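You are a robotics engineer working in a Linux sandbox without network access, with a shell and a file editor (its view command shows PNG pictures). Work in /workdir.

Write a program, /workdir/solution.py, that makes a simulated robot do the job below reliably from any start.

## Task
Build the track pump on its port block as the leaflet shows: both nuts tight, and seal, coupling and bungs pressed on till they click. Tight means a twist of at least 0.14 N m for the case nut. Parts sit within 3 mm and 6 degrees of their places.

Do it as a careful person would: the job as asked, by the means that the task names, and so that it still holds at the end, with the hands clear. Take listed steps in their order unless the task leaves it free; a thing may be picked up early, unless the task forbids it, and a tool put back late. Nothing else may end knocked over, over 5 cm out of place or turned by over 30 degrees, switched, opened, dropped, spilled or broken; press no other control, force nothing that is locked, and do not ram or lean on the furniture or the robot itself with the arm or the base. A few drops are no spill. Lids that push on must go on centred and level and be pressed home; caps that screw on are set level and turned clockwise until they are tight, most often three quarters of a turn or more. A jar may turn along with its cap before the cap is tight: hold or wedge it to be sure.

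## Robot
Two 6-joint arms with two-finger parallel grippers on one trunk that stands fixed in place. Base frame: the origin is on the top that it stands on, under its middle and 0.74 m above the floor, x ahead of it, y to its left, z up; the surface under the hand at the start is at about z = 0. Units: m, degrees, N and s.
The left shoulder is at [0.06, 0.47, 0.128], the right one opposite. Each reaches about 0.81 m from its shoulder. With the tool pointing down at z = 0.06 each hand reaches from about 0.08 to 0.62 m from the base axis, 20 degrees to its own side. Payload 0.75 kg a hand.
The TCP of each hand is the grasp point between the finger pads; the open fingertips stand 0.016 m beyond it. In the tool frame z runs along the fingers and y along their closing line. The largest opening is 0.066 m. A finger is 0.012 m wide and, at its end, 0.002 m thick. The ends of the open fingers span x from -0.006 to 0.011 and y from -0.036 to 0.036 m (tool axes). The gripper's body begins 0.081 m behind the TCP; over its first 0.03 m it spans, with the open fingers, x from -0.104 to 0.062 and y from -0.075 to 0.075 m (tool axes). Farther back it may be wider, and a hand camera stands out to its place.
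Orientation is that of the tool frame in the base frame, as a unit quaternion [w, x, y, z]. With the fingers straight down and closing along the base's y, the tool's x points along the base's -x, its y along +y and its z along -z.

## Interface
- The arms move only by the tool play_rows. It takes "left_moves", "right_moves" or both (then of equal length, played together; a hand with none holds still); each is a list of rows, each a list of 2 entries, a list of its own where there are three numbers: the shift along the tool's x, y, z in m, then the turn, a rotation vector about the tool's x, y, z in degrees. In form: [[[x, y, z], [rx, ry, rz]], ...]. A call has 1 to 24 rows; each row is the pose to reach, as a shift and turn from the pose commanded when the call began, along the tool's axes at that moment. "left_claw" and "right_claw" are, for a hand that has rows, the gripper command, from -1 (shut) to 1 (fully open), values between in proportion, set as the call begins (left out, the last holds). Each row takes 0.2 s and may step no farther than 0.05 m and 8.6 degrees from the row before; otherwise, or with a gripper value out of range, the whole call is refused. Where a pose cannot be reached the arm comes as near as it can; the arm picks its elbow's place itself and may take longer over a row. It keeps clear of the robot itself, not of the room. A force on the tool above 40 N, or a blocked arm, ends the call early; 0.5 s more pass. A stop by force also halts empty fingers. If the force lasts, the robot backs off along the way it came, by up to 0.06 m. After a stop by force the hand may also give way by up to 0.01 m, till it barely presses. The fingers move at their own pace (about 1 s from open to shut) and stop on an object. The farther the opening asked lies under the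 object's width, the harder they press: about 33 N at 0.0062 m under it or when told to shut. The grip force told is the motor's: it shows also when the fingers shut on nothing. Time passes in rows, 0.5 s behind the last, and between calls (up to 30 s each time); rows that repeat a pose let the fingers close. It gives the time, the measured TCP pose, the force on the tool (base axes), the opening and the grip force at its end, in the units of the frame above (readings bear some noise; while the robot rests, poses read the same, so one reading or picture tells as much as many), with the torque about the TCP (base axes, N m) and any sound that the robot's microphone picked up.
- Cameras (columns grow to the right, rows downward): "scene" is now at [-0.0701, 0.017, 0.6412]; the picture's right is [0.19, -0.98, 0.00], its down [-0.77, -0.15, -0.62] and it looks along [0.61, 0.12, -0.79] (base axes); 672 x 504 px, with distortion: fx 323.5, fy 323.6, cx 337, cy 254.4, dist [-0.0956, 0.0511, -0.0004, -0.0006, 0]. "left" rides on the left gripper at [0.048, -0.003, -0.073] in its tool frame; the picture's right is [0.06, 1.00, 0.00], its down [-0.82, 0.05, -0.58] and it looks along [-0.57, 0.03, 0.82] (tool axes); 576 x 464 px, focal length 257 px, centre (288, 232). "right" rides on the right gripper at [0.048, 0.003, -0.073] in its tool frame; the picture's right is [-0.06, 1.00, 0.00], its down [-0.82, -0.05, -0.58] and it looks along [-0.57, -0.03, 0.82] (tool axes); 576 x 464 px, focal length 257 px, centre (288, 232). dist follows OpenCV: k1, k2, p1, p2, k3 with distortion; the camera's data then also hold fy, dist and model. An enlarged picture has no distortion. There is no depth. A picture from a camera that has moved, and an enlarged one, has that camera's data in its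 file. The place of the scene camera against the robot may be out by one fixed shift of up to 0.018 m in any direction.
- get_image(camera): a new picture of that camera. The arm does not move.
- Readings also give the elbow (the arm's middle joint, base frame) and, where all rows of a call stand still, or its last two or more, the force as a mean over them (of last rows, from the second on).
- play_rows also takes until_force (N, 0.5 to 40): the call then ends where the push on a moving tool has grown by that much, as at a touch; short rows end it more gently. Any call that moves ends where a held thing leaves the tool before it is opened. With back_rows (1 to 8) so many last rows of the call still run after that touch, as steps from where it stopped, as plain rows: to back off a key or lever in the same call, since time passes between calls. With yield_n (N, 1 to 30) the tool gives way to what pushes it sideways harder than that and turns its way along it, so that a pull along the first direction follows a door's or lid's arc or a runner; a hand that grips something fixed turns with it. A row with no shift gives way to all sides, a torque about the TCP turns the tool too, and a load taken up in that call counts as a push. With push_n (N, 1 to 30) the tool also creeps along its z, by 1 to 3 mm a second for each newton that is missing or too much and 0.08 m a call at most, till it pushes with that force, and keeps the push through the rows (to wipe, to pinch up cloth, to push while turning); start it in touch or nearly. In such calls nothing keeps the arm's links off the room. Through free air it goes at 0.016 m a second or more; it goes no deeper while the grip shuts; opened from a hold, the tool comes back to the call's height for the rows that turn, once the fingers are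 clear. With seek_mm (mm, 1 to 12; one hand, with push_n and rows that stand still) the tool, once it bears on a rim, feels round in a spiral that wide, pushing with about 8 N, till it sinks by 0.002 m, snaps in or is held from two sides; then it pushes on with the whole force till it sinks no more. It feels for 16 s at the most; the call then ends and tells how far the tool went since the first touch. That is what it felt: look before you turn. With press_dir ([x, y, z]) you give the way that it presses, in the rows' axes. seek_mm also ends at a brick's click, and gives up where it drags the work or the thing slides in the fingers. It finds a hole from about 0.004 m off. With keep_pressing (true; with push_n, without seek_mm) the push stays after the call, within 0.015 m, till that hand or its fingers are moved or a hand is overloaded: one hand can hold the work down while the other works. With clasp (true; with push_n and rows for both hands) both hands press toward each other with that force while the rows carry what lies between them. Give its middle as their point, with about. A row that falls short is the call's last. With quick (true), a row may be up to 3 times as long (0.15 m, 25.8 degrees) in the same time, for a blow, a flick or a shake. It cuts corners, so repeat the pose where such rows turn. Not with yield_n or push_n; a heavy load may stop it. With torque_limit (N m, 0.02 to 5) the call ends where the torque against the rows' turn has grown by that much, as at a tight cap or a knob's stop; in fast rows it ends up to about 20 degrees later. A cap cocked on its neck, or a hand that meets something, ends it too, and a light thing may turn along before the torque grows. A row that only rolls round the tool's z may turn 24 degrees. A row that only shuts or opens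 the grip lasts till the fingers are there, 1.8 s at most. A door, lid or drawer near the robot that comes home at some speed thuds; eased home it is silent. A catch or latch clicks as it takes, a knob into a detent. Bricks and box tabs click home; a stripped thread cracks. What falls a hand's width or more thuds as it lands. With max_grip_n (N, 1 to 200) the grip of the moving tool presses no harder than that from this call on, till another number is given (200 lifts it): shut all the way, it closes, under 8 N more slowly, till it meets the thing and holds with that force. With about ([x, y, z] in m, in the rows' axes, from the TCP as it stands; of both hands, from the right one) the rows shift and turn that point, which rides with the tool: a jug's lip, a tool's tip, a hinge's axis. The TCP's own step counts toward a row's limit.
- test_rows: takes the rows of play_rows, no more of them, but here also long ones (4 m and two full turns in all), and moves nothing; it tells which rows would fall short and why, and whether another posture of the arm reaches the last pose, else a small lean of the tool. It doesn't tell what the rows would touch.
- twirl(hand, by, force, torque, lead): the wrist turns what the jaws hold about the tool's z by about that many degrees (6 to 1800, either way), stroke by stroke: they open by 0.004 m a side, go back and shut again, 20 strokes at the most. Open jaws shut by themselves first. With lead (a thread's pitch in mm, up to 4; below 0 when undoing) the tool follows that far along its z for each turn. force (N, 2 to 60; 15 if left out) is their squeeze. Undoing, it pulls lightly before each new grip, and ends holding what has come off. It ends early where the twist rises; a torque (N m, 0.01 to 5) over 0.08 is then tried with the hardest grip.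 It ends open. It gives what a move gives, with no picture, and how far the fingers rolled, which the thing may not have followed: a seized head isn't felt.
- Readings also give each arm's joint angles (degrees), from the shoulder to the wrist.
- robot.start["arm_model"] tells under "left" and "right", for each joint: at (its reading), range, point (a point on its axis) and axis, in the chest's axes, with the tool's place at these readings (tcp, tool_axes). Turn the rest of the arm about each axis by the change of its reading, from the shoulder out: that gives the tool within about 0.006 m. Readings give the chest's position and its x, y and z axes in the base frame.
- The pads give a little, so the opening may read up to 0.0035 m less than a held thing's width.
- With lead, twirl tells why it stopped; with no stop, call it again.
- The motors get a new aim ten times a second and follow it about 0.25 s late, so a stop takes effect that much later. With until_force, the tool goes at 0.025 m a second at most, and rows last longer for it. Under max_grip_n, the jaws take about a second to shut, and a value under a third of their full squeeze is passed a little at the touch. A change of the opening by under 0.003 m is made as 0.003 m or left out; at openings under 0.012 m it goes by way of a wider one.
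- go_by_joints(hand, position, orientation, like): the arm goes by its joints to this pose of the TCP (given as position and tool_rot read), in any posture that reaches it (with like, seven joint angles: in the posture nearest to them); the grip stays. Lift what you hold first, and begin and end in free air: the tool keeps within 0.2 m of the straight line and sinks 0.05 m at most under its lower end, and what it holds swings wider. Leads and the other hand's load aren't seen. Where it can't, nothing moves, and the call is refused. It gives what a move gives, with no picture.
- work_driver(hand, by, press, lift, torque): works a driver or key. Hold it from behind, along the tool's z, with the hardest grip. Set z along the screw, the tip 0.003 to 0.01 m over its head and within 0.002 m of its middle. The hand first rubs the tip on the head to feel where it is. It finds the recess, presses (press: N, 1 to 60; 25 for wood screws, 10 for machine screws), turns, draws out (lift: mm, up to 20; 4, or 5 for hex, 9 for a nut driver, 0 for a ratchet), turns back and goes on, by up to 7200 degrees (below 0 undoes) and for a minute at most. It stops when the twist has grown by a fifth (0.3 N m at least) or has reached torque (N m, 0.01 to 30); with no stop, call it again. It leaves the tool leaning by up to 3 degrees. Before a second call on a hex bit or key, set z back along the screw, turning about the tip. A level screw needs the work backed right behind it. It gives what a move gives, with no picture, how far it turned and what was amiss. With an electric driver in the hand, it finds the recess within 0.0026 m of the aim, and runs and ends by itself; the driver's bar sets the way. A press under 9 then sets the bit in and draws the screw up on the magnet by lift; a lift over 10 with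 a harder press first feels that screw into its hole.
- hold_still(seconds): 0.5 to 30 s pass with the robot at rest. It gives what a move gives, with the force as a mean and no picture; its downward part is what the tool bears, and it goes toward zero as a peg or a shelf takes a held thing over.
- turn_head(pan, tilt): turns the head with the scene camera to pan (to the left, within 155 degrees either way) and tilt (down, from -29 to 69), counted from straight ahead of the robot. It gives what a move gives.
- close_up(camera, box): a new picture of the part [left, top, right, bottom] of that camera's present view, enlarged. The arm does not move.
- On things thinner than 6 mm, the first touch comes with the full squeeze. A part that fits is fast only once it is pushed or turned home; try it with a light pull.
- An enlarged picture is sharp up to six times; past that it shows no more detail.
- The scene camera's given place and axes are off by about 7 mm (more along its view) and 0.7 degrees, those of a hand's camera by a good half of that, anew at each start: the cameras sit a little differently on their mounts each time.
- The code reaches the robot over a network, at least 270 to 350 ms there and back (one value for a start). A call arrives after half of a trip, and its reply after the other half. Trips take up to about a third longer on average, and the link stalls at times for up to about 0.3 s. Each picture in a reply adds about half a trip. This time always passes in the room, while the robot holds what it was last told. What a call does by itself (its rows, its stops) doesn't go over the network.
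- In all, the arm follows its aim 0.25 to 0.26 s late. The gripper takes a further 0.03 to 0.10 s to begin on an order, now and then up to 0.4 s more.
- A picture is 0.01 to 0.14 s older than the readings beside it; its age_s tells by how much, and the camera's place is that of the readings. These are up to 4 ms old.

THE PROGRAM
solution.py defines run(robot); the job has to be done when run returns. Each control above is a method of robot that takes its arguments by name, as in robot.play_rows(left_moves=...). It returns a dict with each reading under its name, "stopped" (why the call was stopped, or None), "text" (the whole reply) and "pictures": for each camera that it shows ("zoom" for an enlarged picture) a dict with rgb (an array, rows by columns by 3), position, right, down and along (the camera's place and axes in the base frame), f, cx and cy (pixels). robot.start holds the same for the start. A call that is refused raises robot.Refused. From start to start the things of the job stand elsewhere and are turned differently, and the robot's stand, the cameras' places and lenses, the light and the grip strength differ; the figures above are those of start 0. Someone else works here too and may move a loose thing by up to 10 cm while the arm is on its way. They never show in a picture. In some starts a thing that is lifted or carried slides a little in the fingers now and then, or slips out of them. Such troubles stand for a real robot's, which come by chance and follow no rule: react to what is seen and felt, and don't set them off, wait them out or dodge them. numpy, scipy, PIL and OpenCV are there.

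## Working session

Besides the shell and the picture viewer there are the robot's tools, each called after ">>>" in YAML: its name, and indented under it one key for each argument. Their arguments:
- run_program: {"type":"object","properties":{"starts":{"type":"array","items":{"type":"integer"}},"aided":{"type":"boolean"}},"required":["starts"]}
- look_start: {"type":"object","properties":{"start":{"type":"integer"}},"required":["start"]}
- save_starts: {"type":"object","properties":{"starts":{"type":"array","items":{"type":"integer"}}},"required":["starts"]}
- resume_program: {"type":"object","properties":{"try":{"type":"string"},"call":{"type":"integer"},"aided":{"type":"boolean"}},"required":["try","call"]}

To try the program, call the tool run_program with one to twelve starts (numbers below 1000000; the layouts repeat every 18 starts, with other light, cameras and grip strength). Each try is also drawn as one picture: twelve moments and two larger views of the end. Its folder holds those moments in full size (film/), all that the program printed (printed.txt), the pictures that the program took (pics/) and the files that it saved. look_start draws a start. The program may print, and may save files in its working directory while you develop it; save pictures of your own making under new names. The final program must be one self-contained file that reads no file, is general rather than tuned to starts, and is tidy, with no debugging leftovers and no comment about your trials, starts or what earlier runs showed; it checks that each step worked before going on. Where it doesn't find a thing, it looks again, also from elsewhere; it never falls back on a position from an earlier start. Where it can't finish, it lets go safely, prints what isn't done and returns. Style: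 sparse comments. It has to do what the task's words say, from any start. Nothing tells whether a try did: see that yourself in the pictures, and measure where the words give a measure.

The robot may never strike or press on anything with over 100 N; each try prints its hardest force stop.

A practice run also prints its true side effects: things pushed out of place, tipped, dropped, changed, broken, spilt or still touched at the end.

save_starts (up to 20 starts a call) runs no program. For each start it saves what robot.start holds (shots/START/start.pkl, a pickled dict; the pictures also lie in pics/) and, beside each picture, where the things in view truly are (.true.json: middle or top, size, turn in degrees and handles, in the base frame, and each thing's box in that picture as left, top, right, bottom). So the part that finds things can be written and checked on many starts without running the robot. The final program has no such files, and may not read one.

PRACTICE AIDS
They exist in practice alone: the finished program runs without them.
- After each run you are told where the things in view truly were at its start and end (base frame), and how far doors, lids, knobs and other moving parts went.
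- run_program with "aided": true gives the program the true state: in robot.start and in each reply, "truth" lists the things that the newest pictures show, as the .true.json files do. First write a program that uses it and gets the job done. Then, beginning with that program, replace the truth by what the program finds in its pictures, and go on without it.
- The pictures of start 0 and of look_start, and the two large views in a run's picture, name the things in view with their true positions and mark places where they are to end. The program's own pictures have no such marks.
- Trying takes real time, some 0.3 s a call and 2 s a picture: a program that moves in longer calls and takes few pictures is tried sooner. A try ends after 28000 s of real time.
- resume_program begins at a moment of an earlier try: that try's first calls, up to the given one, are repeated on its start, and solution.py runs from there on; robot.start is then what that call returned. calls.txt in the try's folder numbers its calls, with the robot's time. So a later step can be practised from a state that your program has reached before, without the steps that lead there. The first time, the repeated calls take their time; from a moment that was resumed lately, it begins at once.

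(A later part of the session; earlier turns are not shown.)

```bash
cd /workdir && cat src/h_finding.py
```

```text
# ---------------------------------------------------------------- finding things

TABLE = np.array([[-70.0, 800.0], [-700.0, 700.0]])
LEAST_MERIT = 0.12

# Colours against the mat's: least and most brightness, redness, blueness, tolerance.
MAT = (-9, 9, 0, 0, 0.10)
PALE = (-0.05, 9, 0.19, 0.16, 0.12)
GREY = (-9, 9, 0.17, 0.14, 0.12)
DARK = (-9, -0.1, 0.18, 0.19, 0.12)
STEEL = (-9, -0.1, 0.13, 0.08, 0.09)
BLUE = (-9, 0.2, 0.06, 0.23, 0.08)
BRASS = (-9, 9, 0.30, -0.48, 0.26)
BROWN = (-9, 9, 0.66, -0.03, 0.2)
RED = (-9, 9, 1.25, 0.14, 0.5)
WOOD = (-9, 9, 0.37, -0.07, 0.11)
COLOURS = {PLATE: BRASS, PISTON: BRASS, BEARING: DARK, COUPLING: DARK, SEAL: BROWN, BUNG: RED}


def plan_view(views, area, scale=1.3):
    """Joins pictures from one place into one that looks straight down, with so many pixels to a millimetre."""
    eye, size = views[0].eye, np.int32((area[:, 1] - area[:, 0]) * scale)
    cy, cx = (area[:, 1] - eye[:2]) * scale
    lens = np.array([[0, -1, -(cx - 0.5) / eye[2] / scale], [-1, 0, -(cy - 0.5) / eye[2] / scale], [0, 0, -1 / eye[2] / scale]])
    rgb = np.zeros((*size, 3), np.uint8)
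    for view in views:
        rays = view.pose[:3, :3] @ [[1, 0, -view.centre[0]], [0, 1, -view.centre[1]], [0, 0, view.focal]]
        cv2.warpPerspective(view.rgb, lens @ rays, rgb.shape[1::-1], rgb, borderMode=cv2.BORDER_TRANSPARENT)
    return View(dict(rgb=rgb, f=eye[2] * scale, cx=cx, cy=cy, position=eye / 1000, right=[0, -1, 0], down=[-1, 0, 0], along=-UP))


def raw_tones(image):
    r, g, b = np.moveaxis(np.log(image + 10), -1, 0)
    return np.stack([np.log(image.max(-1) + 10), r - g, b - g], axis=-1)


def tones(image):
    """Brightness, redness and blueness against those of the mat."""
    tone = raw_tones(image)
    some = tone[::4, ::4][image[::4, ::4].any(-1)]
    greyness = some[:, 1:].max(1)
    mat = np.median(some[greyness <= np.percentile(greyness, 20)], axis=0)
    return tone - np.median(some[np.abs(some - mat)[:, 1:].max(1) < 0.09], axis=0)


def likeness(tone, colour):
    least, most, red, blue, tolerance = colour
    near = np.clip(1.5 - np.hypot(tone[..., 1] - red, tone[..., 2] - blue) / tolerance, 0, 1)
    return np.float32(near * np.clip(np.minimum(tone[..., 0] - least, most - tone[..., 0]) * 5 + 0.5, 0, 1))


def patch(x, y, z):
    return grid(np.arange(x[0], x[1] + 0.1, 1.5), np.arange(y[0], y[1] + 0.1, 1.5), [z])


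def ring(inner, outer, z):
    points = grid(span(outer, 0.7), span(outer, 0.7), [z])
    radius = np.hypot(points[:, 0], points[:, 1])
    return points[(radius >= inner) & (radius <= outer)]


def both_sides(points):
    return np.vstack([points, points * [-1, -1, 1]])


def beside(x, y, z):
    return np.vstack([patch(x, y, z), patch(x, y, z) * [1, -1, 1]])


def around(places, radius):
    return np.vstack([ring(0, radius, 0) + place for place in places])


class Stance:
    """A way for a shape to rest; it is known by level patches that have or lack a colour."""

    def __init__(self, shape, has, lacks, turns=(0,), cell=1.0, rest=np.eye(4)):
        self.shape, self.turns, self.cell, self.rest = shape, turns, cell, rest
        self.marks = [(colour, points, True) for colour, points in has] + [(colour, points, False) for colour, points in lacks]
        self.turn_doubt = shape.period / 2 if len(turns) == 1 else turns.step


def lying(shape, radius):
    """The pose of a round part on its side, with its top toward x and its middle over the origin."""
    return pose([-shape.height / 2, 0, radius], rot_y(90) @ rot_z(90))


class Lying(Stance):
    """A part of one colour on its side, rolled by one of the given angles; its outline tells which way it points."""

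    def __init__(self, shape, radius, colour, rolls=(0,)):
        length = (-0.35 * shape.height, 0.35 * shape.height)
        super().__init__(shape, [(colour, patch(length, (-0.5 * radius, 0.5 * radius), radius))],
                         [(colour, beside(length, (1.8 * radius, 1.8 * radius + 4), radius))],
                         range(0, 180, 4), shape.extent / 60 + 1, lying(shape, radius))
        self.colour, self.rolls, self.turn_doubt = colour, rolls, 600 / shape.extent


BLOCK_STANCE = Stance(BLOCK, [(BLUE, np.vstack([patch((-68, -36), (-30, 30), 28), both_sides(patch((14, 38), (40, 66), 28))])),
                              (DARK, both_sides(patch((-24, 24), (84, 96), 5)))],
                      [(BLUE, np.vstack([patch((54, 70), (-66, 66), 28), patch((-112, -96), (-66, 66), 28)]))], range(0, 360, 4), 3)
FIXTURES = [
    Stance(LEAFLET, [(PALE, patch((0, 6), (-195, 195), 5)), (MAT, patch((-14, -7), (-195, 195), 0))],
           [(PALE, np.vstack([patch((0, 12), y, 5) for y in ((-235, -215), (215, 235))]))], range(-90, 90, 2), 4),
    Stance(RACK, [(PALE, patch((-41, 41), (-85, 85), 22)), (PALE, both_sides(patch((-38, 38), (90, 100), 5)))],
           [(PALE, both_sides(patch((47, 56), (-100, 100), 11))), (PALE, both_sides(patch((-40, 40), (106, 114), 3)))], range(0, 180, 3), 2),
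    Stance(SPANNER, [(WOOD, both_sides(patch((10, 24), (-54, 54), 5)))],
           [(WOOD, both_sides(patch((30, 38), (-54, 54), 3))), (WOOD, patch((-3, 3), (-70, 70), 20))], range(0, 180, 6), 2),
    Stance(PLATE_REST, [(WOOD, np.vstack([both_sides(patch((25, 35), (-28, 28), 5))]))],
           [(WOOD, both_sides(patch((-35, 35), (34, 42), 3))), (MAT, patch((-35, 35), (-28, 28), 5))], range(0, 180, 10), 2),
]
STANCES = [
    Stance(CASE, [(PALE, ring(16, 20, 101)), (PALE, both_sides(patch((36, 47), (-13, 13), 81))), (PALE, both_sides(patch((60, 64), (-5, 5), 81)))],
           [(PALE, around([[54, 0, 81], [-54, 0, 81], [0, 0, 95]], 3))], range(0, 180, 4), 2),
    Stance(BARREL, [(PALE, np.vstack([ring(9, 12, 42), ring(26, 27.5, 42)]))],
           [(PALE, around(BORES + UP * 42, 4)), (PALE, ring(0, 5, 42))], range(0, 51, 6), 1.5),
    Stance(PLATE, [(BRASS, ring(23, 27, 22)), (BRASS, ring(10, 15, 22))], [(BRASS, ring(33, 37, 20))], rest=pose(UP * 16)),
    Stance(PLATE, [(BRASS, ring(23, 27, 6)), (BRASS, ring(10, 15, 6))], [(BRASS, ring(33, 37, 4)), (WOOD, ring(34, 38, 0))]),
    Stance(SHAFT, [(PALE, ring(0, 4, 148)), (STEEL, ring(0, 4, 105)), (STEEL, ring(0, 4, 75)), (PALE, ring(12, 18, 40))], [],
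           rest=pose(UP * 5)),
    Stance(BEARING, [(DARK, ring(11, 26, 12))], [(DARK, ring(33, 37, 6))], cell=1.5),
    Stance(COUPLING, [(DARK, ring(0, 15, 20)), (DARK, ring(0, 13, 3))], [(DARK, ring(26, 30, 14))], cell=1.5),
    Stance(BUNG, [(RED, ring(0, 10, 24))], [(RED, ring(17, 20, 20))]),
    Stance(SEAL, [(BROWN, ring(9, 14, 11))], [(BROWN, ring(19, 22, 8))]),
    Stance(PISTON, [(BRASS, ring(0, 4, 42))], [(BRASS, ring(10, 12, 39))]),
    Stance(PISTON, [(BRASS, patch((15, 19), (-4, 4), 9))], [(BRASS, ring(10, 12, 7) + [17, 0, 0]), (MAT, patch((-17, 10), (-3, 3), 10))],
           range(0, 360, 10), rest=lying(PISTON, 6)),
    Stance(NUT, [(PALE, ring(4.8, 6.3, 6))], [(PALE, ring(0, 2.5, 6)), (PALE, ring(10.5, 12.5, 4))]),
]
FALLEN_STANCES = [
    Lying(CASE, 37, GREY, (-24, -8, 8, 24)), Lying(BARREL, 29, GREY), Lying(SHAFT, 7.5, GREY),
    Lying(COUPLING, 17, DARK, (0, 30, 60, 90)), Lying(BUNG, 12, RED),
]


def spline_contrast(view, T):
    """The splines at the shaft's top are darker than the stretch below them."""
    T = T @ pose(R=rot_z(bearing(apply(inverse(T), view.eye))))
    plain, splined = [apply(T, grid([0], span(4, 1), range(z, z + 10))) for z in (108, 130)]
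    contrast = view.colours(plain).mean() / max(view.colours(splined).mean(), 1)
    return np.clip(contrast, 0.8, 1.5) if view.shows(np.vstack([plain, splined])).mean() > 0.9 else 1.1


def is_doubted(thing, doubted):
    return any(other.shape is thing.shape and norm(other.top - thing.top) < 10
               and angle_between(other.pose[:3, 2], thing.pose[:3, 2]) < 12 for other in doubted)


class Finder:
    """Finds things in pictures from one place: on an area of the table, or on top of a base that stands there."""

    def __init__(self, views, area, known, base=None):
        self.area, self.level, self.view = area, 0.0, plan_view(views, area + [-60, 60])
        if base:
            corners = apply(base.pose, base.shape.solids[0].corners)
            self.area, self.level = np.c_[corners.min(0), corners.max(0)][:2], corners[:, 2].max()
        self.view.blockers = views[0].blockers + list(known)
        self.view.blockers += [Thing(PISTON_ROOM, thing.pose) for thing in known if thing.shape in FILLED_BARREL[1:]]
        self.likeness = functools.cache(functools.partial(likeness, tones(self.view.image)))

    def candidates(self, stance, count):
        """Free places at which the stance's colours match best, with their scores."""
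        xs, ys = [np.arange(low, high, stance.cell) for low, high in self.area]
        places = np.stack([*np.meshgrid(xs, ys, indexing="ij"), np.full((len(xs), len(ys)), self.level)], axis=-1)
        layers = [sample(cv2.GaussianBlur(self.likeness(colour), (0, 0), 0.5 * stance.cell),
                         self.view.project(places + UP * points[0, 2])) for colour, points, _ in stance.marks]
        best, best_turn = np.zeros((2, len(xs), len(ys)), np.float32)
        for turn in stance.turns:
            score = 1.0
            for layer, (_, points, has) in zip(layers, stance.marks):
                cells = np.round((points @ rot_z(turn).T)[:, :2] / stance.cell).astype(int)
                reach = np.abs(cells).max(0)
                kernel = np.zeros(2 * reach + 1, np.float32)
                np.add.at(kernel, tuple((cells + reach).T), 1 / len(cells))
                share = cv2.filter2D(layer, -1, kernel, borderType=cv2.BORDER_CONSTANT)
                score = score * (share if has else 1 - share)
            best, best_turn = np.maximum(best, score), np.where(score > best, turn, best_turn)
        found = []
        for _ in range(count + 40):
            cell = np.unravel_index(best.argmax(), best.shape)
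            if best[cell] < 0.08 or len(found) == count:
                break
            T = pose(places[cell], rot_z(best_turn[cell]))
            in_sight = self.view.shows(apply(T, stance.marks[0][1][::7] + UP * 3)).mean() > 0.4
            if in_sight and self.is_free(Thing(stance.shape, T @ stance.rest)):
                found.append((float(best[cell]), T @ stance.rest))
            cv2.circle(best, (int(cell[1]), int(cell[0])), int(max(stance.shape.radius * 0.8, 9) / stance.cell), 0, -1)
        return found

    def is_free(self, thing):
        """Whether it takes neither the room of a known thing nor, in the picture, the top of one of its kind."""
        skin = apply(thing.pose, thing.shape.skin[::2])
        upper = np.linspace(thing.place, thing.top, 12)[3:-3] if thing.lies else skin[skin[:, 2] >= skin[:, 2].mean()]
        tops = [self.view.project(other.top) for other in self.view.blockers if other.shape is thing.shape]
        apart = 1.5 * thing.shape.radius * self.view.pixels_per_mm(thing.top)
        return clearance(upper, self.view.blockers, 5) > -3 and all(norm(top - self.view.project(thing.top)) > apart for top in tops)

    def match_outline(self, stance, T):
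        """How well a lying part's outline near this pose can cover its colour, and where; once for each way round."""
        middle = apply(T, UP * stance.shape.height / 2)
        pixel, scale = self.view.project(middle), self.view.pixels_per_mm(middle)
        half, slack = int(1.2 * stance.shape.extent * scale) + 6, int(0.3 * stance.shape.extent * scale)
        window = cv2.getRectSubPix(self.likeness(stance.colour), (2 * (half + slack) + 1,) * 2, pixel.tolist())
        matches = []
        for turn, roll in itertools.product(range(0, 360, 5), stance.rolls):
            turned = twisted(T, pose(middle), np.r_[0, 0, turn, 0, 0, 0]) @ pose(R=rot_z(roll))
            inside = np.zeros((2 * half + 1,) * 2, np.float32)
            for solid in stance.shape.solids:
                corners = self.view.project(apply(turned, solid.corners)) - pixel + half
                cv2.fillConvexPoly(inside, cv2.convexHull(np.int32(corners * 16)), 1, shift=4)
            rim = cv2.dilate(inside, np.ones((11, 11))) - inside
            within, outside = [cv2.matchTemplate(window, mask / mask.sum(), cv2.TM_CCORR) for mask in (inside, rim)]
            _, score, _, shift = cv2.minMaxLoc(within * (1 - outside))
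            matches.append((score, pose(self.view.on_level(pixel + shift - slack, middle[2]) - middle) @ turned))
        matches.sort(key=lambda match: -match[0])
        return [matches[0], next(match for match in matches if match[1][:3, 2] @ matches[0][1][:3, 2] < 0)]

    def examine(self, stance, T):
        """How well the edges match near this pose, and where."""
        shape, half = stance.shape, stance.turn_doubt
        frame = pose(apply(T @ inverse(stance.rest), stance.marks[0][1].mean(0)))
        starts = [twisted(T, frame, np.r_[0, 0, turn, 0, 0, 0]) for turn in span(half, min(half / 3, 8) or 1)]
        found, score = search(self.view, shape, starts, frame, grid([0], [0], [0], span(4, 0.8), span(4, 0.8), [0]), 0.8)
        fit = Fit(self.view, shape, found, frame, [0.1, 0.1, 5 if half else 0.01, 3, 3, 0.1], 2.0)
        if shape is SHAFT and isinstance(stance, Lying):
            score *= spline_contrast(self.view, fit.pose)
        return score * fit.support, fit.pose

    def bare_picture(self):
        """The picture, with the known parts and the leaflet blacked out."""
        rgb = np.maximum(self.view.rgb, 1)
        for part in [thing for thing in self.view.blockers if thing.shape in PARTS + FILLED_BARREL + [LEAFLET]]:
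            hull = cv2.convexHull(np.int32(self.view.project(part.corners)))
            cv2.polylines(cv2.fillConvexPoly(rgb, hull, 0), [hull], True, 0, 7)
        return rgb

    def arrivals(self, earlier, shape):
        """Places where something like this part has turned up since an earlier bare picture; the likeliest first."""
        bare, colour = self.bare_picture(), self.likeness(COLOURS.get(shape, GREY))
        now, then = [np.log(cv2.GaussianBlur(np.float32(rgb), (0, 0), 1.0) + 20) for rgb in (bare, earlier)]
        change = np.maximum(now - cv2.dilate(then, np.ones((3, 3))), cv2.erode(then, np.ones((3, 3))) - now).max(-1)
        new = np.uint8((change > 0.14) & (self.likeness(MAT) + self.likeness(WOOD) < 0.8) & bare.any(-1))
        for operation, size in ((cv2.MORPH_OPEN, 2), (cv2.MORPH_CLOSE, 9), (cv2.MORPH_OPEN, 5)):
            new = cv2.morphologyEx(new, operation, np.ones((size, size)))
        _, labels, _, pixels = cv2.connectedComponentsWithStats(new)
        area, coloured, uncovered = [np.bincount(labels.ravel(), weights.ravel()) + 1 for weights in (new, colour, ~earlier.any(-1))]
        doubt = np.abs(np.log(area / 2 / shape.radius / (shape.radius + shape.height))) + 0.1 * area / coloured + uncovered / area
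        places = [self.resting_place(pixels[k], shape) for k in np.argsort(doubt) if doubt[k] < 2.5]
        return [place for place in places if place[2] < 100 and np.all((self.area[:, 0] < place[:2]) & (place[:2] < self.area[:, 1]))]

    def resting_place(self, pixel, shape):
        """Where the middle of a part that is seen at this pixel meets the table or a known thing."""
        half = min(shape.radius, shape.height / 2, 37)
        places = [self.view.on_level(pixel, z) for z in np.arange(half, 200, 2)[::-1]]
        return next((place for place in places if clearance(place[None] - UP * half, self.view.blockers, 5) < 1), places[-1])

    def fixture(self, stance):
        found = [Thing(stance.shape, T) for _, T in self.candidates(stance, 1)]
        self.view.blockers += found
        return found

    def parts(self, stances, count, doubted):
        """The best finds, but for those that a closer look has not borne out."""
        options = []
        for stance in stances:
            matches = self.candidates(stance, count + 4)
            if isinstance(stance, Lying):
                matches = [match for _, T in matches for match in self.match_outline(stance, T)]
            for colour_match, T in matches:
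                edge_match, T = self.examine(stance, T)
                thing = Thing(stance.shape, T)
                if not is_doubted(thing, doubted):
                    options.append((colour_match * edge_match, thing))
        found = []
        for merit, thing in sorted(options, key=lambda option: -option[0]):
            if merit > LEAST_MERIT and len(found) < count and self.is_free(thing):
                found.append(thing)
                self.view.blockers.append(thing)
        return found


# ---------------------------------------------------------------- parts that may have tumbled

REVERSIBLE = (BEARING, SEAL, NUT)
Find = collections.namedtuple("Find", "merit support thing")
NO_FIND = Find(0, 0, None)


def hue_bonus(view, thing, shifts):
    """Above zero where the picture has a part's colours, for each shift in pixels; upright steel mirrors the mat."""
    shape = thing.shape
    marks = [(COLOURS.get(shape, GREY), spokes(8) * 0.8 * shape.solids[0].high[0] + UP * shape.height / 2)]
    if shape in (PISTON, SHAFT):
        marks = [(GREY, grid([0], [0], np.linspace(3, shape.height - 14, 7)))] * (45 < tilt_of(thing.pose) < 135)
    if shape is PISTON and angle_between(thing.pose[:3, 2], view.eye - thing.top) < 135:
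        marks.append((BRASS, spokes(4) * 2.5 + UP * 38))
    bonus = np.zeros(len(shifts))
    for colour, points in marks:
        points = apply(thing.pose, points)
        bonus += view.shows(points) @ (sample(view.hues(colour), view.project(points)[:, None] + shifts) - 0.6) / len(points)
    return 0.4 * bonus


def attitudes(shape):
    for tilt in range(0, 91 if shape in REVERSIBLE else 181, 15):
        azimuths = np.linspace(0, 360, max(round(24 * np.sin(np.radians(tilt))), 1), endpoint=False)
        for azimuth, roll in itertools.product(azimuths, np.arange(0, max(shape.period - 1, 1), 20)):
            yield rot_z(azimuth) @ rot_y(tilt) @ rot_z(roll - azimuth)


def rough_poses(views, shape, middle, step):
    """Poses near the middle where edges and colours of all pictures agree most: the best of all, and the best of each tilt."""
    offsets, shifts, found = grid(*[span(10 * step, step)] * 3), grid(*[range(-12, 13)] * 2), []
    cells = [step * view.pixels_per_mm(middle) for view in views]
    spots = [(view.project(middle + offsets) - view.project(middle))[None, :, ::-1] / cell + 12 for view, cell in zip(views, cells)]
    for R in attitudes(shape):
        thing, total = Thing(shape, pose(middle, R) @ pose(-UP * shape.height / 2)), np.zeros(len(offsets))
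        for view, cell, spot in zip(views, cells, spots):
            trace = Trace(view, thing, 2 + len(shape.solids) // 2)
            if len(trace.points) >= 8:
                scores = trace.scores(shifts[None] * cell, 0.6 * cell) + hue_bonus(view, thing, shifts * cell)
                scores = (scores - 0.3) * len(trace.points)
                total += sample(np.pad(np.float32(scores.reshape(25, 25)), 1, constant_values=-99), spot + 1)[0]
        found.append((total.max(), shifted(thing.pose, offsets[total.argmax()])))
    found = [(round(tilt_of(T)), T) for _, T in sorted(found, key=lambda option: -option[0])]
    tilts = [tilt for tilt, _ in found]
    return [T for rank, (tilt, T) in enumerate(found) if rank < 12 or tilts[:rank].count(tilt) < (1 if tilt % 90 else 5)]


def crossing(eyes, points):
    """Where the lines of sight through the points meet."""
    across = [np.eye(3) * 1.001 - np.outer(unit(point - eye), unit(point - eye)) for eye, point in zip(eyes, points)]
    return np.linalg.solve(sum(across), sum(matrix @ point for matrix, point in zip(across, points)))


def at_rest(thing, eye, obstacles, snap):
    """The pose squared up by at most this angle, and moved along the line of sight onto its support if that is near."""
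    axis, sight = thing.pose[:3, 2], (eye - thing.middle) / (eye - thing.middle)[2]
    square = rot_z(bearing(axis)) @ rot_y(round(tilt_of(thing.pose) / 90) * 90) @ UP
    squared = twisted(thing.pose, pose(thing.middle), np.r_[rot_vector(rot_onto(axis, square)), 0, 0, 0])
    for T in [squared] * (angle_between(axis, square) < snap) + [thing.pose]:
        skin = apply(T, thing.shape.skin)
        rises = span(3.5, 0.5)
        free = [clearance(skin + sight * rise, obstacles, 1.0) > -0.3 for rise in rises]
        if skin[:, 2].min() < 5:
            return shifted(T, -sight * skin[:, 2].min())
        if any(free) and not free[0]:
            return shifted(T, sight * rises[free.index(True)])
    return thing.pose


def fit_freely(views, shape, T, step, obstacles, snap):
    """Refines a rough pose; its merit goes by the length of matching edge, and by how likely a part is to rest so."""
    thing = Thing(shape, T)
    for reach, turn in ((2.0, 8), (1.2, 4), (0.8, 0.2)):
        fits = []
        for view in views:
            frame = pose(thing.middle, rot_onto(UP, thing.middle - view.eye))
            fits.append(Fit(view, shape, thing.pose, frame, [turn, turn, turn, 2 * step, 2 * step, 0.1],
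                            reach * step * view.pixels_per_mm(thing.middle)))
            thing.pose = fits[-1].pose
        if turn > 1:
            middles = [Thing(shape, fit.pose).middle for fit in fits]
            thing.pose = shifted(thing.pose, crossing([view.eye for view in views], middles) - thing.middle)
        if turn == 4:
            thing.pose = at_rest(thing, np.mean([view.eye for view in views], axis=0), obstacles, snap)
    counts, supports = np.array([(fit.count, fit.support) for fit in fits]).T
    supports += [hue_bonus(view, thing, np.zeros((1, 2)))[0] for view in views]
    skin = apply(thing.pose, shape.skin)
    propped = shape in (CASE, BUNG) or clearance(skin[skin[:, 2] > skin[:, 2].min() + 4], obstacles, 4) < 4
    weight = 1.4 if abs(wrap(tilt_of(thing.pose), 90)) < 2 else 1.0 if propped else 0.4
    if shape is SHAFT:
        weight *= np.mean([spline_contrast(view, thing.pose) for view in views])
    if not shape.period:
        thing.pose = thing.pose @ pose(R=rot_z(bearing(thing.pose[2, :2])))
    return Find(weight * counts @ (supports - 0.4), counts @ supports / (counts.sum() + 10), thing)


def find_freely(views, shape, middle, obstacles):
    """The best find for a part that lies any way up near this place."""
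    step = max(shape.extent / 25, 1.0)
    obstacles = [thing for thing in obstacles if thing.gap(middle[None], 200) < 200]
    for view in views:
        view.any_way_up, hues = True, raw_tones(view.image) * [0, 1, 1] + [-1, *GREY[2:4]]
        view.hues = functools.cache(functools.partial(likeness, hues))
        view.blockers += [thing for thing in obstacles if thing.gap(middle[None], 100) > shape.extent / 2]
    starts, finds = rough_poses(views, shape, middle, max(step, min(shape.extent / 8, 2.4))), []
    for view in views:
        view.blockers += obstacles
    for snap in (8, 30, 8):
        finds += [fit_freely(views, shape, T, step, obstacles, snap) for T in starts]
        finds = [find for find in finds if find.thing.middle[2] > 0 and clearance(find.thing.middle[None], obstacles, 5) > -1]
        finds.sort(key=lambda find: -find.merit)
        starts = [find.thing.pose for find in finds[:4]]
        starts += [T @ pose(UP * shape.height, rot_y(180)) for T in starts[:2] if shape not in REVERSIBLE]
    return finds[0] if finds else NO_FIND
```

```bash
cd /workdir && python3 - <<'E'
from PIL import Image,ImageDraw
d='runs/060_start125/pics/'
ns=[85,92,102,104,105,106,107,108,109,110,112,113,114,115,116,117,121,123,126,128,131,133,136,138,139,140,141,142,143,144,145,146,147,148,149,150,153,155,158,160,163,165,167,168,169,170,171,176]
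M=Image.new('RGB',(170*8,140*6))
for i,n in enumerate(ns):
    M.paste(Image.open(d+'%03d_zoom.png'%n).convert('RGB').resize((170,140)),(170*(i%8),140*(i//8)))
    ImageDraw.Draw(M).text((170*(i%8)+2,140*(i//8)+2),str(n),fill=(255,255,0))
M.save('tmp/m1.png')
E
```

```text
(no output)
```

View /workdir/tmp/m1.png

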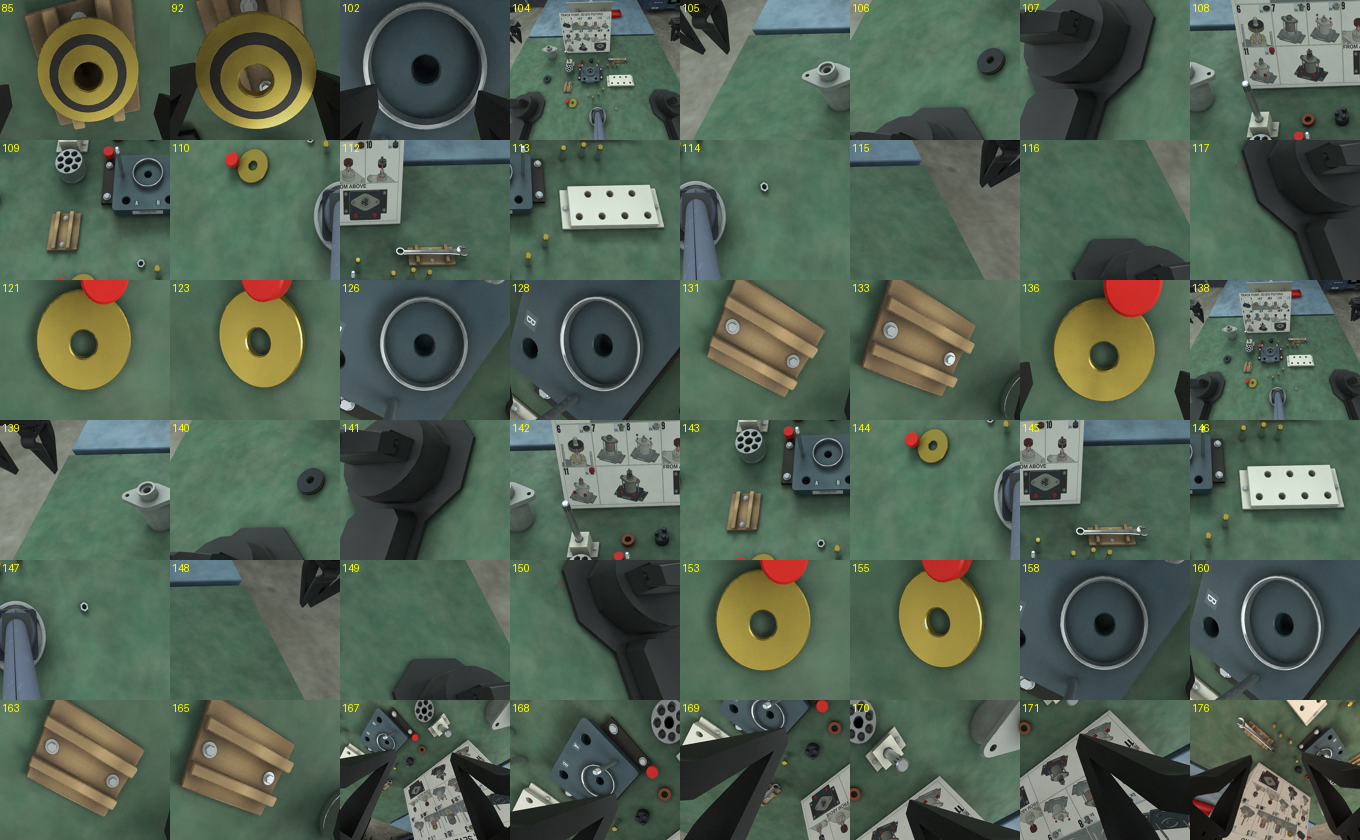

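```bash
cd /workdir && cat src/d_vision.py; grep -n "PLATE" src/c_shapes.py src/i_hands.py src/k_pump.py
```

```text
# ---------------------------------------------------------------- pictures and edge fitting

class View:
    """A picture without distortion, and the place of its camera."""

    def __init__(self, picture):
        self.rgb = picture["rgb"]
        self.size = np.array(self.rgb.shape[1::-1])
        self.focal, self.centre = picture["f"], np.array([picture["cx"], picture["cy"]]) - 0.5
        axes = np.array([picture["right"], picture["down"], picture["along"]]).T
        self.told = pose(np.array(picture["position"]) * 1000, Rotation.from_matrix(axes).as_matrix())
        self.pose = self.told
        self.blockers, self.any_way_up = [], False
        self.slope_cache = {}

    def image(self):
        return cv2.GaussianBlur(self.rgb.astype(np.float32), (0, 0), 0.7)

    @property
    def eye(self):
        return self.pose[:3, 3]

    def project(self, points):
        local = apply(inverse(self.pose), points)
        return local[..., :2] / np.maximum(local[..., 2:], 1.0) * self.focal + self.centre

    def pixels_per_mm(self, point):
        return self.focal / max((point - self.eye) @ self.pose[:3, 2], 1.0)

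    def on_level(self, pixel, z):
        ray = self.pose[:3, :3] @ np.r_[(np.asarray(pixel) - self.centre) / self.focal, 1]
        return self.eye + ray * (z - self.eye[2]) / ray[2]

    def shows(self, points, border=4):
        pixels = self.project(points)
        seen = np.all((pixels > border) & (pixels < self.size - 1 - border), axis=-1)
        for blocker in self.blockers:
            seen &= ~blocker.hides(points, self.eye, 1.0)
        return seen

    def colours(self, points):
        return sample(self.image, self.project(points)[None])[0]

    def slopes(self, blur):
        """The picture's gradient, scaled so that all clear edges count about the same."""
        blur = round(max(blur, 0.8), 1)
        if blur not in self.slope_cache:
            smooth = cv2.GaussianBlur(self.image, (0, 0), blur)
            dx, dy = [cv2.Sobel(smooth, cv2.CV_32F, *way) * (blur / 8) for way in ((1, 0), (0, 1))]
            strength = np.sqrt((dx ** 2 + dy ** 2).mean(2, keepdims=True)) + 1.0 + 0.03 * smooth.mean(2, keepdims=True)
            self.slope_cache[blur] = dx / strength, dy / strength
        return self.slope_cache[blur]


def sample(image, pixels, mode=cv2.INTER_LINEAR):
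    pixels = pixels.astype(np.float32)
    return cv2.remap(image, pixels[..., 0], pixels[..., 1], mode, borderMode=cv2.BORDER_REPLICATE)


def edge_response(step, change):
    """How well steps of colour, one row for each edge sample, agree with the expected change."""
    signed = np.einsum("nkc,nc->nk", step, change)
    return np.where(change.any(1)[:, None], signed, np.sqrt((step ** 2).mean(2)) * 0.8)


class Trace:
    """The visible edge samples of a thing in a picture; on its side a thing is lit otherwise, and only its hues hold."""

    def __init__(self, view, thing, every=1):
        eye = apply(inverse(thing.pose), view.eye)
        edges = thing.shape.edges(eye)
        if thing.lies or view.any_way_up:
            edges = np.vstack([edges] + [silhouette(solid, eye) for solid in thing.shape.solids])[::every]
            edges[:, 9:] = np.round(edges[:, 9:] - edges[:, 9:].mean(1, keepdims=True), 2)
        points = apply(thing.pose, edges[:, :3])
        exposed = thing.shape.exposes(edges[:, :3], eye)
        keep = exposed & view.shows(points)
        self.share = keep.sum() / max(exposed.sum(), 1)
        self.view, self.points, self.change = view, points[keep], edges[keep, 9:]
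        self.pixels = view.project(self.points)
        along, out = [view.project(self.points + edges[keep, k:k + 3] @ thing.pose[:3, :3].T * 0.01) - self.pixels
                      for k in (3, 6)]
        across = np.c_[along[:, 1], -along[:, 0]] / (np.linalg.norm(along, axis=1, keepdims=True) + 1e-12)
        self.normals = across * np.where((across * out).sum(1) < 0, -1, 1)[:, None]

    def motion(self, frame):
        """Pixel shifts of the samples for each of the six small twists in the given frame."""
        moves = [frame @ twist_pose(step) @ inverse(frame) for step in np.eye(6) * 0.01]
        return np.stack([self.view.project(apply(move, self.points)) - self.pixels for move in moves], axis=2) / 0.01

    def scores(self, shifts, blur):
        pixels = self.pixels[:, None] + shifts
        dx, dy = [sample(slope, pixels) for slope in self.view.slopes(blur)]
        step = dx * self.normals[:, None, :1] + dy * self.normals[:, None, 1:]
        return edge_response(step, self.change).sum(0) / (len(pixels) + 5)

    def offsets(self, reach):
        """Distance along each normal to the best edge of the picture, and that edge's strength."""
        steps = np.arange(-reach - 1.5, reach + 1.51, 0.5)
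        along = np.c_[-self.normals[:, 1], self.normals[:, 0]]
        profile = sum(sample(self.view.image, (self.pixels + k * along)[:, None] + self.normals[:, None] * steps[:, None],
                             cv2.INTER_CUBIC) for k in (-1, 0, 1)) / 3
        response, steps = edge_response(profile[:, 3:] - profile[:, :-3], self.change), steps[2:-2] + 0.25
        steps = np.r_[steps[0] - 0.5, steps]
        inner = response[:, 1:-1]
        peaks = (inner >= response[:, 2:]) & (inner > response[:, :-2]) & (inner > 0)
        merit = peaks * np.sqrt(np.abs(inner)) * np.exp(-(steps[1:-1] / reach) ** 2)
        rows, best = np.arange(len(merit)), merit.argmax(1) + 1
        before, peak, after = [response[rows, best + k] for k in (-1, 0, 1)]
        fine = np.clip(0.5 * (before - after) / (before - 2 * peak + after - 1e-9), -1, 1)
        return steps[best] + 0.5 * fine, peak * (merit.max(1) > 0)


def twisted(T, frame, twist):
    return frame @ twist_pose(twist) @ inverse(frame) @ T


def search(view, shape, starts, frame, twists, step):
    """The best of the start poses, each moved by each twist, with its score; step is the twists' spacing."""
    best, best_score = starts[0], -1.0
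    for T in starts:
        trace = Trace(view, Thing(shape, T))
        if len(trace.points) < 8:
            continue
        blur = 0.6 * step * view.pixels_per_mm(trace.points.mean(0))
        motion = trace.motion(frame)
        for part in np.array_split(twists, len(twists) // 4000 + 1):
            scores = trace.scores(np.einsum("nak,mk->nma", motion, part), blur)
            if scores.max() > best_score:
                best, best_score = twisted(T, frame, part[scores.argmax()]), scores.max()
    return best, best_score


class Fit:
    """Pulls a shape onto the edges of a picture; spread tells how far each twist in the frame may be from zero."""

    def __init__(self, view, shape, T, frame, spread, reach, prior=None):
        prior = T if prior is None else prior
        stiffness = np.diag(1 / np.asarray(spread, float) ** 2)
        self.pose, self.support, self.count, self.share, self.information = T, 0.0, 0, 0.0, np.zeros((6, 6))
        for reach in np.maximum(reach * np.array([1.0, 0.7, 0.45, 0.3, 0.2]), 2.0):
            trace = Trace(view, Thing(shape, self.pose))
            if len(trace.points) < 8:
                return
            offsets, strength = trace.offsets(reach)
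            slopes = np.einsum("nak,na->nk", trace.motion(frame), trace.normals)
            scatter = np.hypot(0.12 * reach + 0.25, 0.15 * view.pixels_per_mm(trace.points.mean(0)))
            trust = np.clip((strength - 3) / 15, 0, 1) / scatter ** 2
            drift, twist = small_twist(inverse(frame) @ self.pose @ inverse(prior) @ frame), np.zeros(6)
            for scale in np.array([1.0, 0.5, 0.3, 0.2, 0.2]) * reach:
                weights = trust / (1 + ((offsets - slopes @ twist) / scale) ** 2) ** 2
                self.information = slopes.T @ (slopes * weights[:, None])
                twist = np.linalg.solve(self.information + stiffness, slopes.T @ (weights * offsets) - stiffness @ drift)
            self.pose = twisted(self.pose, frame, twist)
        self.share, self.count = trace.share, len(offsets)
        matched = (np.abs(offsets - slopes @ twist) < max(scatter, 1.0)) & (strength > 3)
        self.support = float(np.average(matched, weights=np.where(trace.change.any(1), 1.0, 0.4)))
src/c_shapes.py:109:PLATE = Shape("valve plate", [drum(29, 0, 6)], plate_edges)
src/c_shapes.py:126:PARTS = [CASE, BARREL, PLATE, SHAFT, BEARING, COUPLING, BUNG, BUNG, SEAL] + [PISTON] * 7 + [NUT] * 2
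src/c_shapes.py:128:PLATE_REST = Shape("plate rest", [box((-37, 37), (-30, 30), (0, 5)), box((-37, 37), (-18, 18), (0, 16))])
src/i_hands.py:7:GRIPS = {PLATE: (58, 4, 0), BARREL: (58, 20, 5), PISTON: (12, 10, 0), SHAFT: (15, 20, 2), BEARING: (56, 9, 2),
src/k_pump.py:9:    PLATE: Seating(30, 34.5, 36.8, 0, 0, 8, 40),
src/k_pump.py:43:        yield PLATE, self.block, pose()
```

```bash
cd /workdir && cat src/b_solids.py; cat tools/ia.sh; cat runs/060_start125/pics/121_zoom.json
```

```text
# ---------------------------------------------------------------- solids and their edges

def grid(*ranges):
    return np.array(list(itertools.product(*ranges)), float)


def spokes(count, first=0.0):
    angles = np.radians(first) + np.arange(count) * 2 * np.pi / count
    return np.c_[np.cos(angles), np.sin(angles), np.zeros(count)]


class Solid:
    """A convex body."""

    def __init__(self, *point_sets):
        points = np.vstack(point_sets)
        hull = ConvexHull(points)
        self.corners, self.faces = points[hull.vertices], points[hull.simplices]
        self.planes = np.unique(hull.equations.round(4), axis=0)
        self.low, self.high = points.min(0), points.max(0)

    def gaps(self, points):
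        return (points @ self.planes[:, :3].T + self.planes[:, 3]).max(1)

    def gap(self, points, limit):
        near = points[np.all((points > self.low - limit) & (points < self.high + limit), axis=1)]
        return min(self.gaps(near).min(), limit) if len(near) else limit

    def hides(self, points, eye, margin):
        height = points @ self.planes[:, :3].T + self.planes[:, 3] - margin
        slope = (eye - points) @ self.planes[:, :3].T + 1e-9
        enter = np.where(slope < 0, -height / slope, 0).max(1)
        leave = np.where(slope > 0, -height / slope, 1).min(1)
        return enter < leave

    def ridges(self):
        """Samples along its edges: point, tangent, and the normals of the two faces."""
        hull, rows = ConvexHull(self.corners), []
        for face, side in itertools.product(range(len(hull.simplices)), range(3)):
            normals = hull.equations[[face, hull.neighbors[face, side]], :3]
            if face < hull.neighbors[face, side] and normals[0] @ normals[1] < 0.9999:
                rows.append(line(*self.corners[np.delete(hull.simplices[face], side)], *normals, 1))
        return np.vstack(rows)

    def skin(self, spacing):
        points = []
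        for a, b, c in self.faces:
            count = int(max(norm(b - a), norm(c - a), norm(c - b)) / spacing * 1.5) + 1
            shares = grid(range(count + 1), range(count + 1))
            points.append(a + shares[shares.sum(1) <= count] @ [b - a, c - a] / count)
        points = np.vstack([self.corners] + points)
        keep = np.unique(np.round(points / spacing), axis=0, return_index=True)[1]
        return np.vstack([self.corners, points[keep]])


def box(x, y, z):
    return Solid(grid(x, y, z))


def drum(radius, bottom, top, x=0.0, y=0.0):
    return Solid(*[spokes(20) * radius + [x, y, z] for z in (bottom, top)])


# The change of colour on crossing an edge along its normal.
ANY = np.zeros(3)
LIGHTER = np.ones(3) / 3
DARKER = -LIGHTER
OFF_BRASS = np.array([-0.7, -0.1, 0.5])
OFF_RED = np.array([-0.6, 0.5, 0.1])


def edge(points, tangents, normals, change):
    """One row for each sample: point, tangent, normal, change of colour."""
    return np.hstack([np.broadcast_to(part, points.shape) for part in (points, tangents, normals, change)])


def circle(radius, z, change, x=0.0, y=0.0):
    out = spokes(int(np.clip(radius * 4, 20, 64)))
    return edge(out * radius + [x, y, z], np.cross(UP, out), out, change)


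def line(start, end, normal, change, fewest=4):
    start, end = np.array(start, float), np.array(end, float)
    count = int(np.clip(norm(end - start) / 1.5, fewest, 24))
    shares = (np.arange(count) + 0.5)[:, None] / count
    return edge(start + shares * (end - start), unit(end - start), normal, change)


def outline(corners, change):
    """The edges of a level polygon whose corners run anticlockwise."""
    return np.vstack([line(a + (b - a) * 0.1, b + (a - b) * 0.1, unit(np.cross(b - a, UP)), change)
                      for a, b in zip(corners, np.roll(corners, -1, axis=0))])


def flanks(eye, radius, bottom, top, change, x=0.0, y=0.0):
    """The two lines that bound an upright cylinder as seen from the eye."""
    sight = np.array([eye[0] - x, eye[1] - y, 0.0])
    if norm(sight) < radius * 1.2:
        return np.zeros((0, 12))
    turn = np.degrees(np.arccos(radius / norm(sight)))
    outs = [rot_z(way * turn) @ unit(sight) for way in (1, -1)]
    return np.vstack([line(out * radius + [x, y, bottom], out * radius + [x, y, top], out, change) for out in outs])


def silhouette(solid, eye):
    rows = solid.ridges
    one, other = [((eye - rows[:, :3]) * rows[:, k:k + 3]).sum(1) > 0 for k in (6, 9)]
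    rows = rows[one != other]
    return edge(rows[:, :3], rows[:, 3:6], rows[:, 6:9] + rows[:, 9:], ANY)


def facing(edges, eye):
    level = (eye - edges[:, :3]) * [1, 1, 0]
    return (level * edges[:, 6:9]).sum(1) / np.linalg.norm(eye - edges[:, :3], axis=1)


def near_side(edges, eye):
    return edges[facing(edges, eye) > 0.02]


def far_side(edges, eye):
    return edges[facing(edges, eye) < -0.02]


class Thing:
    """A shape at a place."""

    def __init__(self, shape, T):
        self.shape, self.pose = shape, T

    @property
    def place(self):
        return self.pose[:3, 3]

    @property
    def top(self):
        return apply(self.pose, UP * self.shape.height)

    @property
    def middle(self):
        return (self.place + self.top) / 2

    @property
    def lies(self):
        return tilt_of(self.pose) > 35

    @property
    def corners(self):
        return apply(self.pose, np.vstack([solid.corners for solid in self.shape.solids]))

    def hides(self, points, eye, margin):
        back = inverse(self.pose)
        points, eye = apply(back, points), apply(back, eye)
        return np.any([solid.hides(points, eye, margin) for solid in self.shape.solids], axis=0)

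    def gap(self, points, limit):
        points = apply(inverse(self.pose), points)
        return min(solid.gap(points, limit) for solid in self.shape.solids)


class Shape:
    """Solids with an origin at the middle of their foot; period is the turn after which they look the same."""

    def __init__(self, name, solids, edges=None, period=0.0):
        self.name, self.solids, self.edges, self.period = name, solids, edges, period
        self.height = max(solid.high[2] for solid in solids)
        self.radius = max(np.linalg.norm(solid.corners[:, :2], axis=1).max() for solid in solids)
        self.extent = np.hypot(self.radius, self.height)

    def exposes(self, points, eye):
        """Which of its own points are in sight; the rims of holes lie a little inside the solids."""
        margins = [np.clip(solid.gaps(points) - 0.3, -1.9, -0.45)[:, None] for solid in self.solids]
        return ~np.any([solid.hides(points, eye, margin) for solid, margin in zip(self.solids, margins)], axis=0)

    def skin(self):
        return np.vstack([solid.skin(5.0) for solid in self.solids])
#!/bin/bash
OMP_NUM_THREADS=1 timeout 570 python3 /workdir/tools/insp.py "$@" > /workdir/tmp/insp_a.txt 2>&1
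if grep -q Traceback /workdir/tmp/insp_a.txt; then grep -B3 Error /workdir/tmp/insp_a.txt | head -8; else awk '{printf "%s %s off %s t%s | %s m%s t%s e%s %s %s\n",$1,$2,$5,$7,$10,$12,$14,$16,$17,$18}' /workdir/tmp/insp_a.txt | paste - -; fi
{"position": [0.0833, 0.2219, 0.1853], "right": [0.9958, 0.0887, 0.0203], "down": [0.0609, -0.8149, 0.5764], "along": [0.0677, -0.5728, -0.8169], "f": 944.9, "cx": 295.4, "cy": 574.5, "age_s": 0.116}
```

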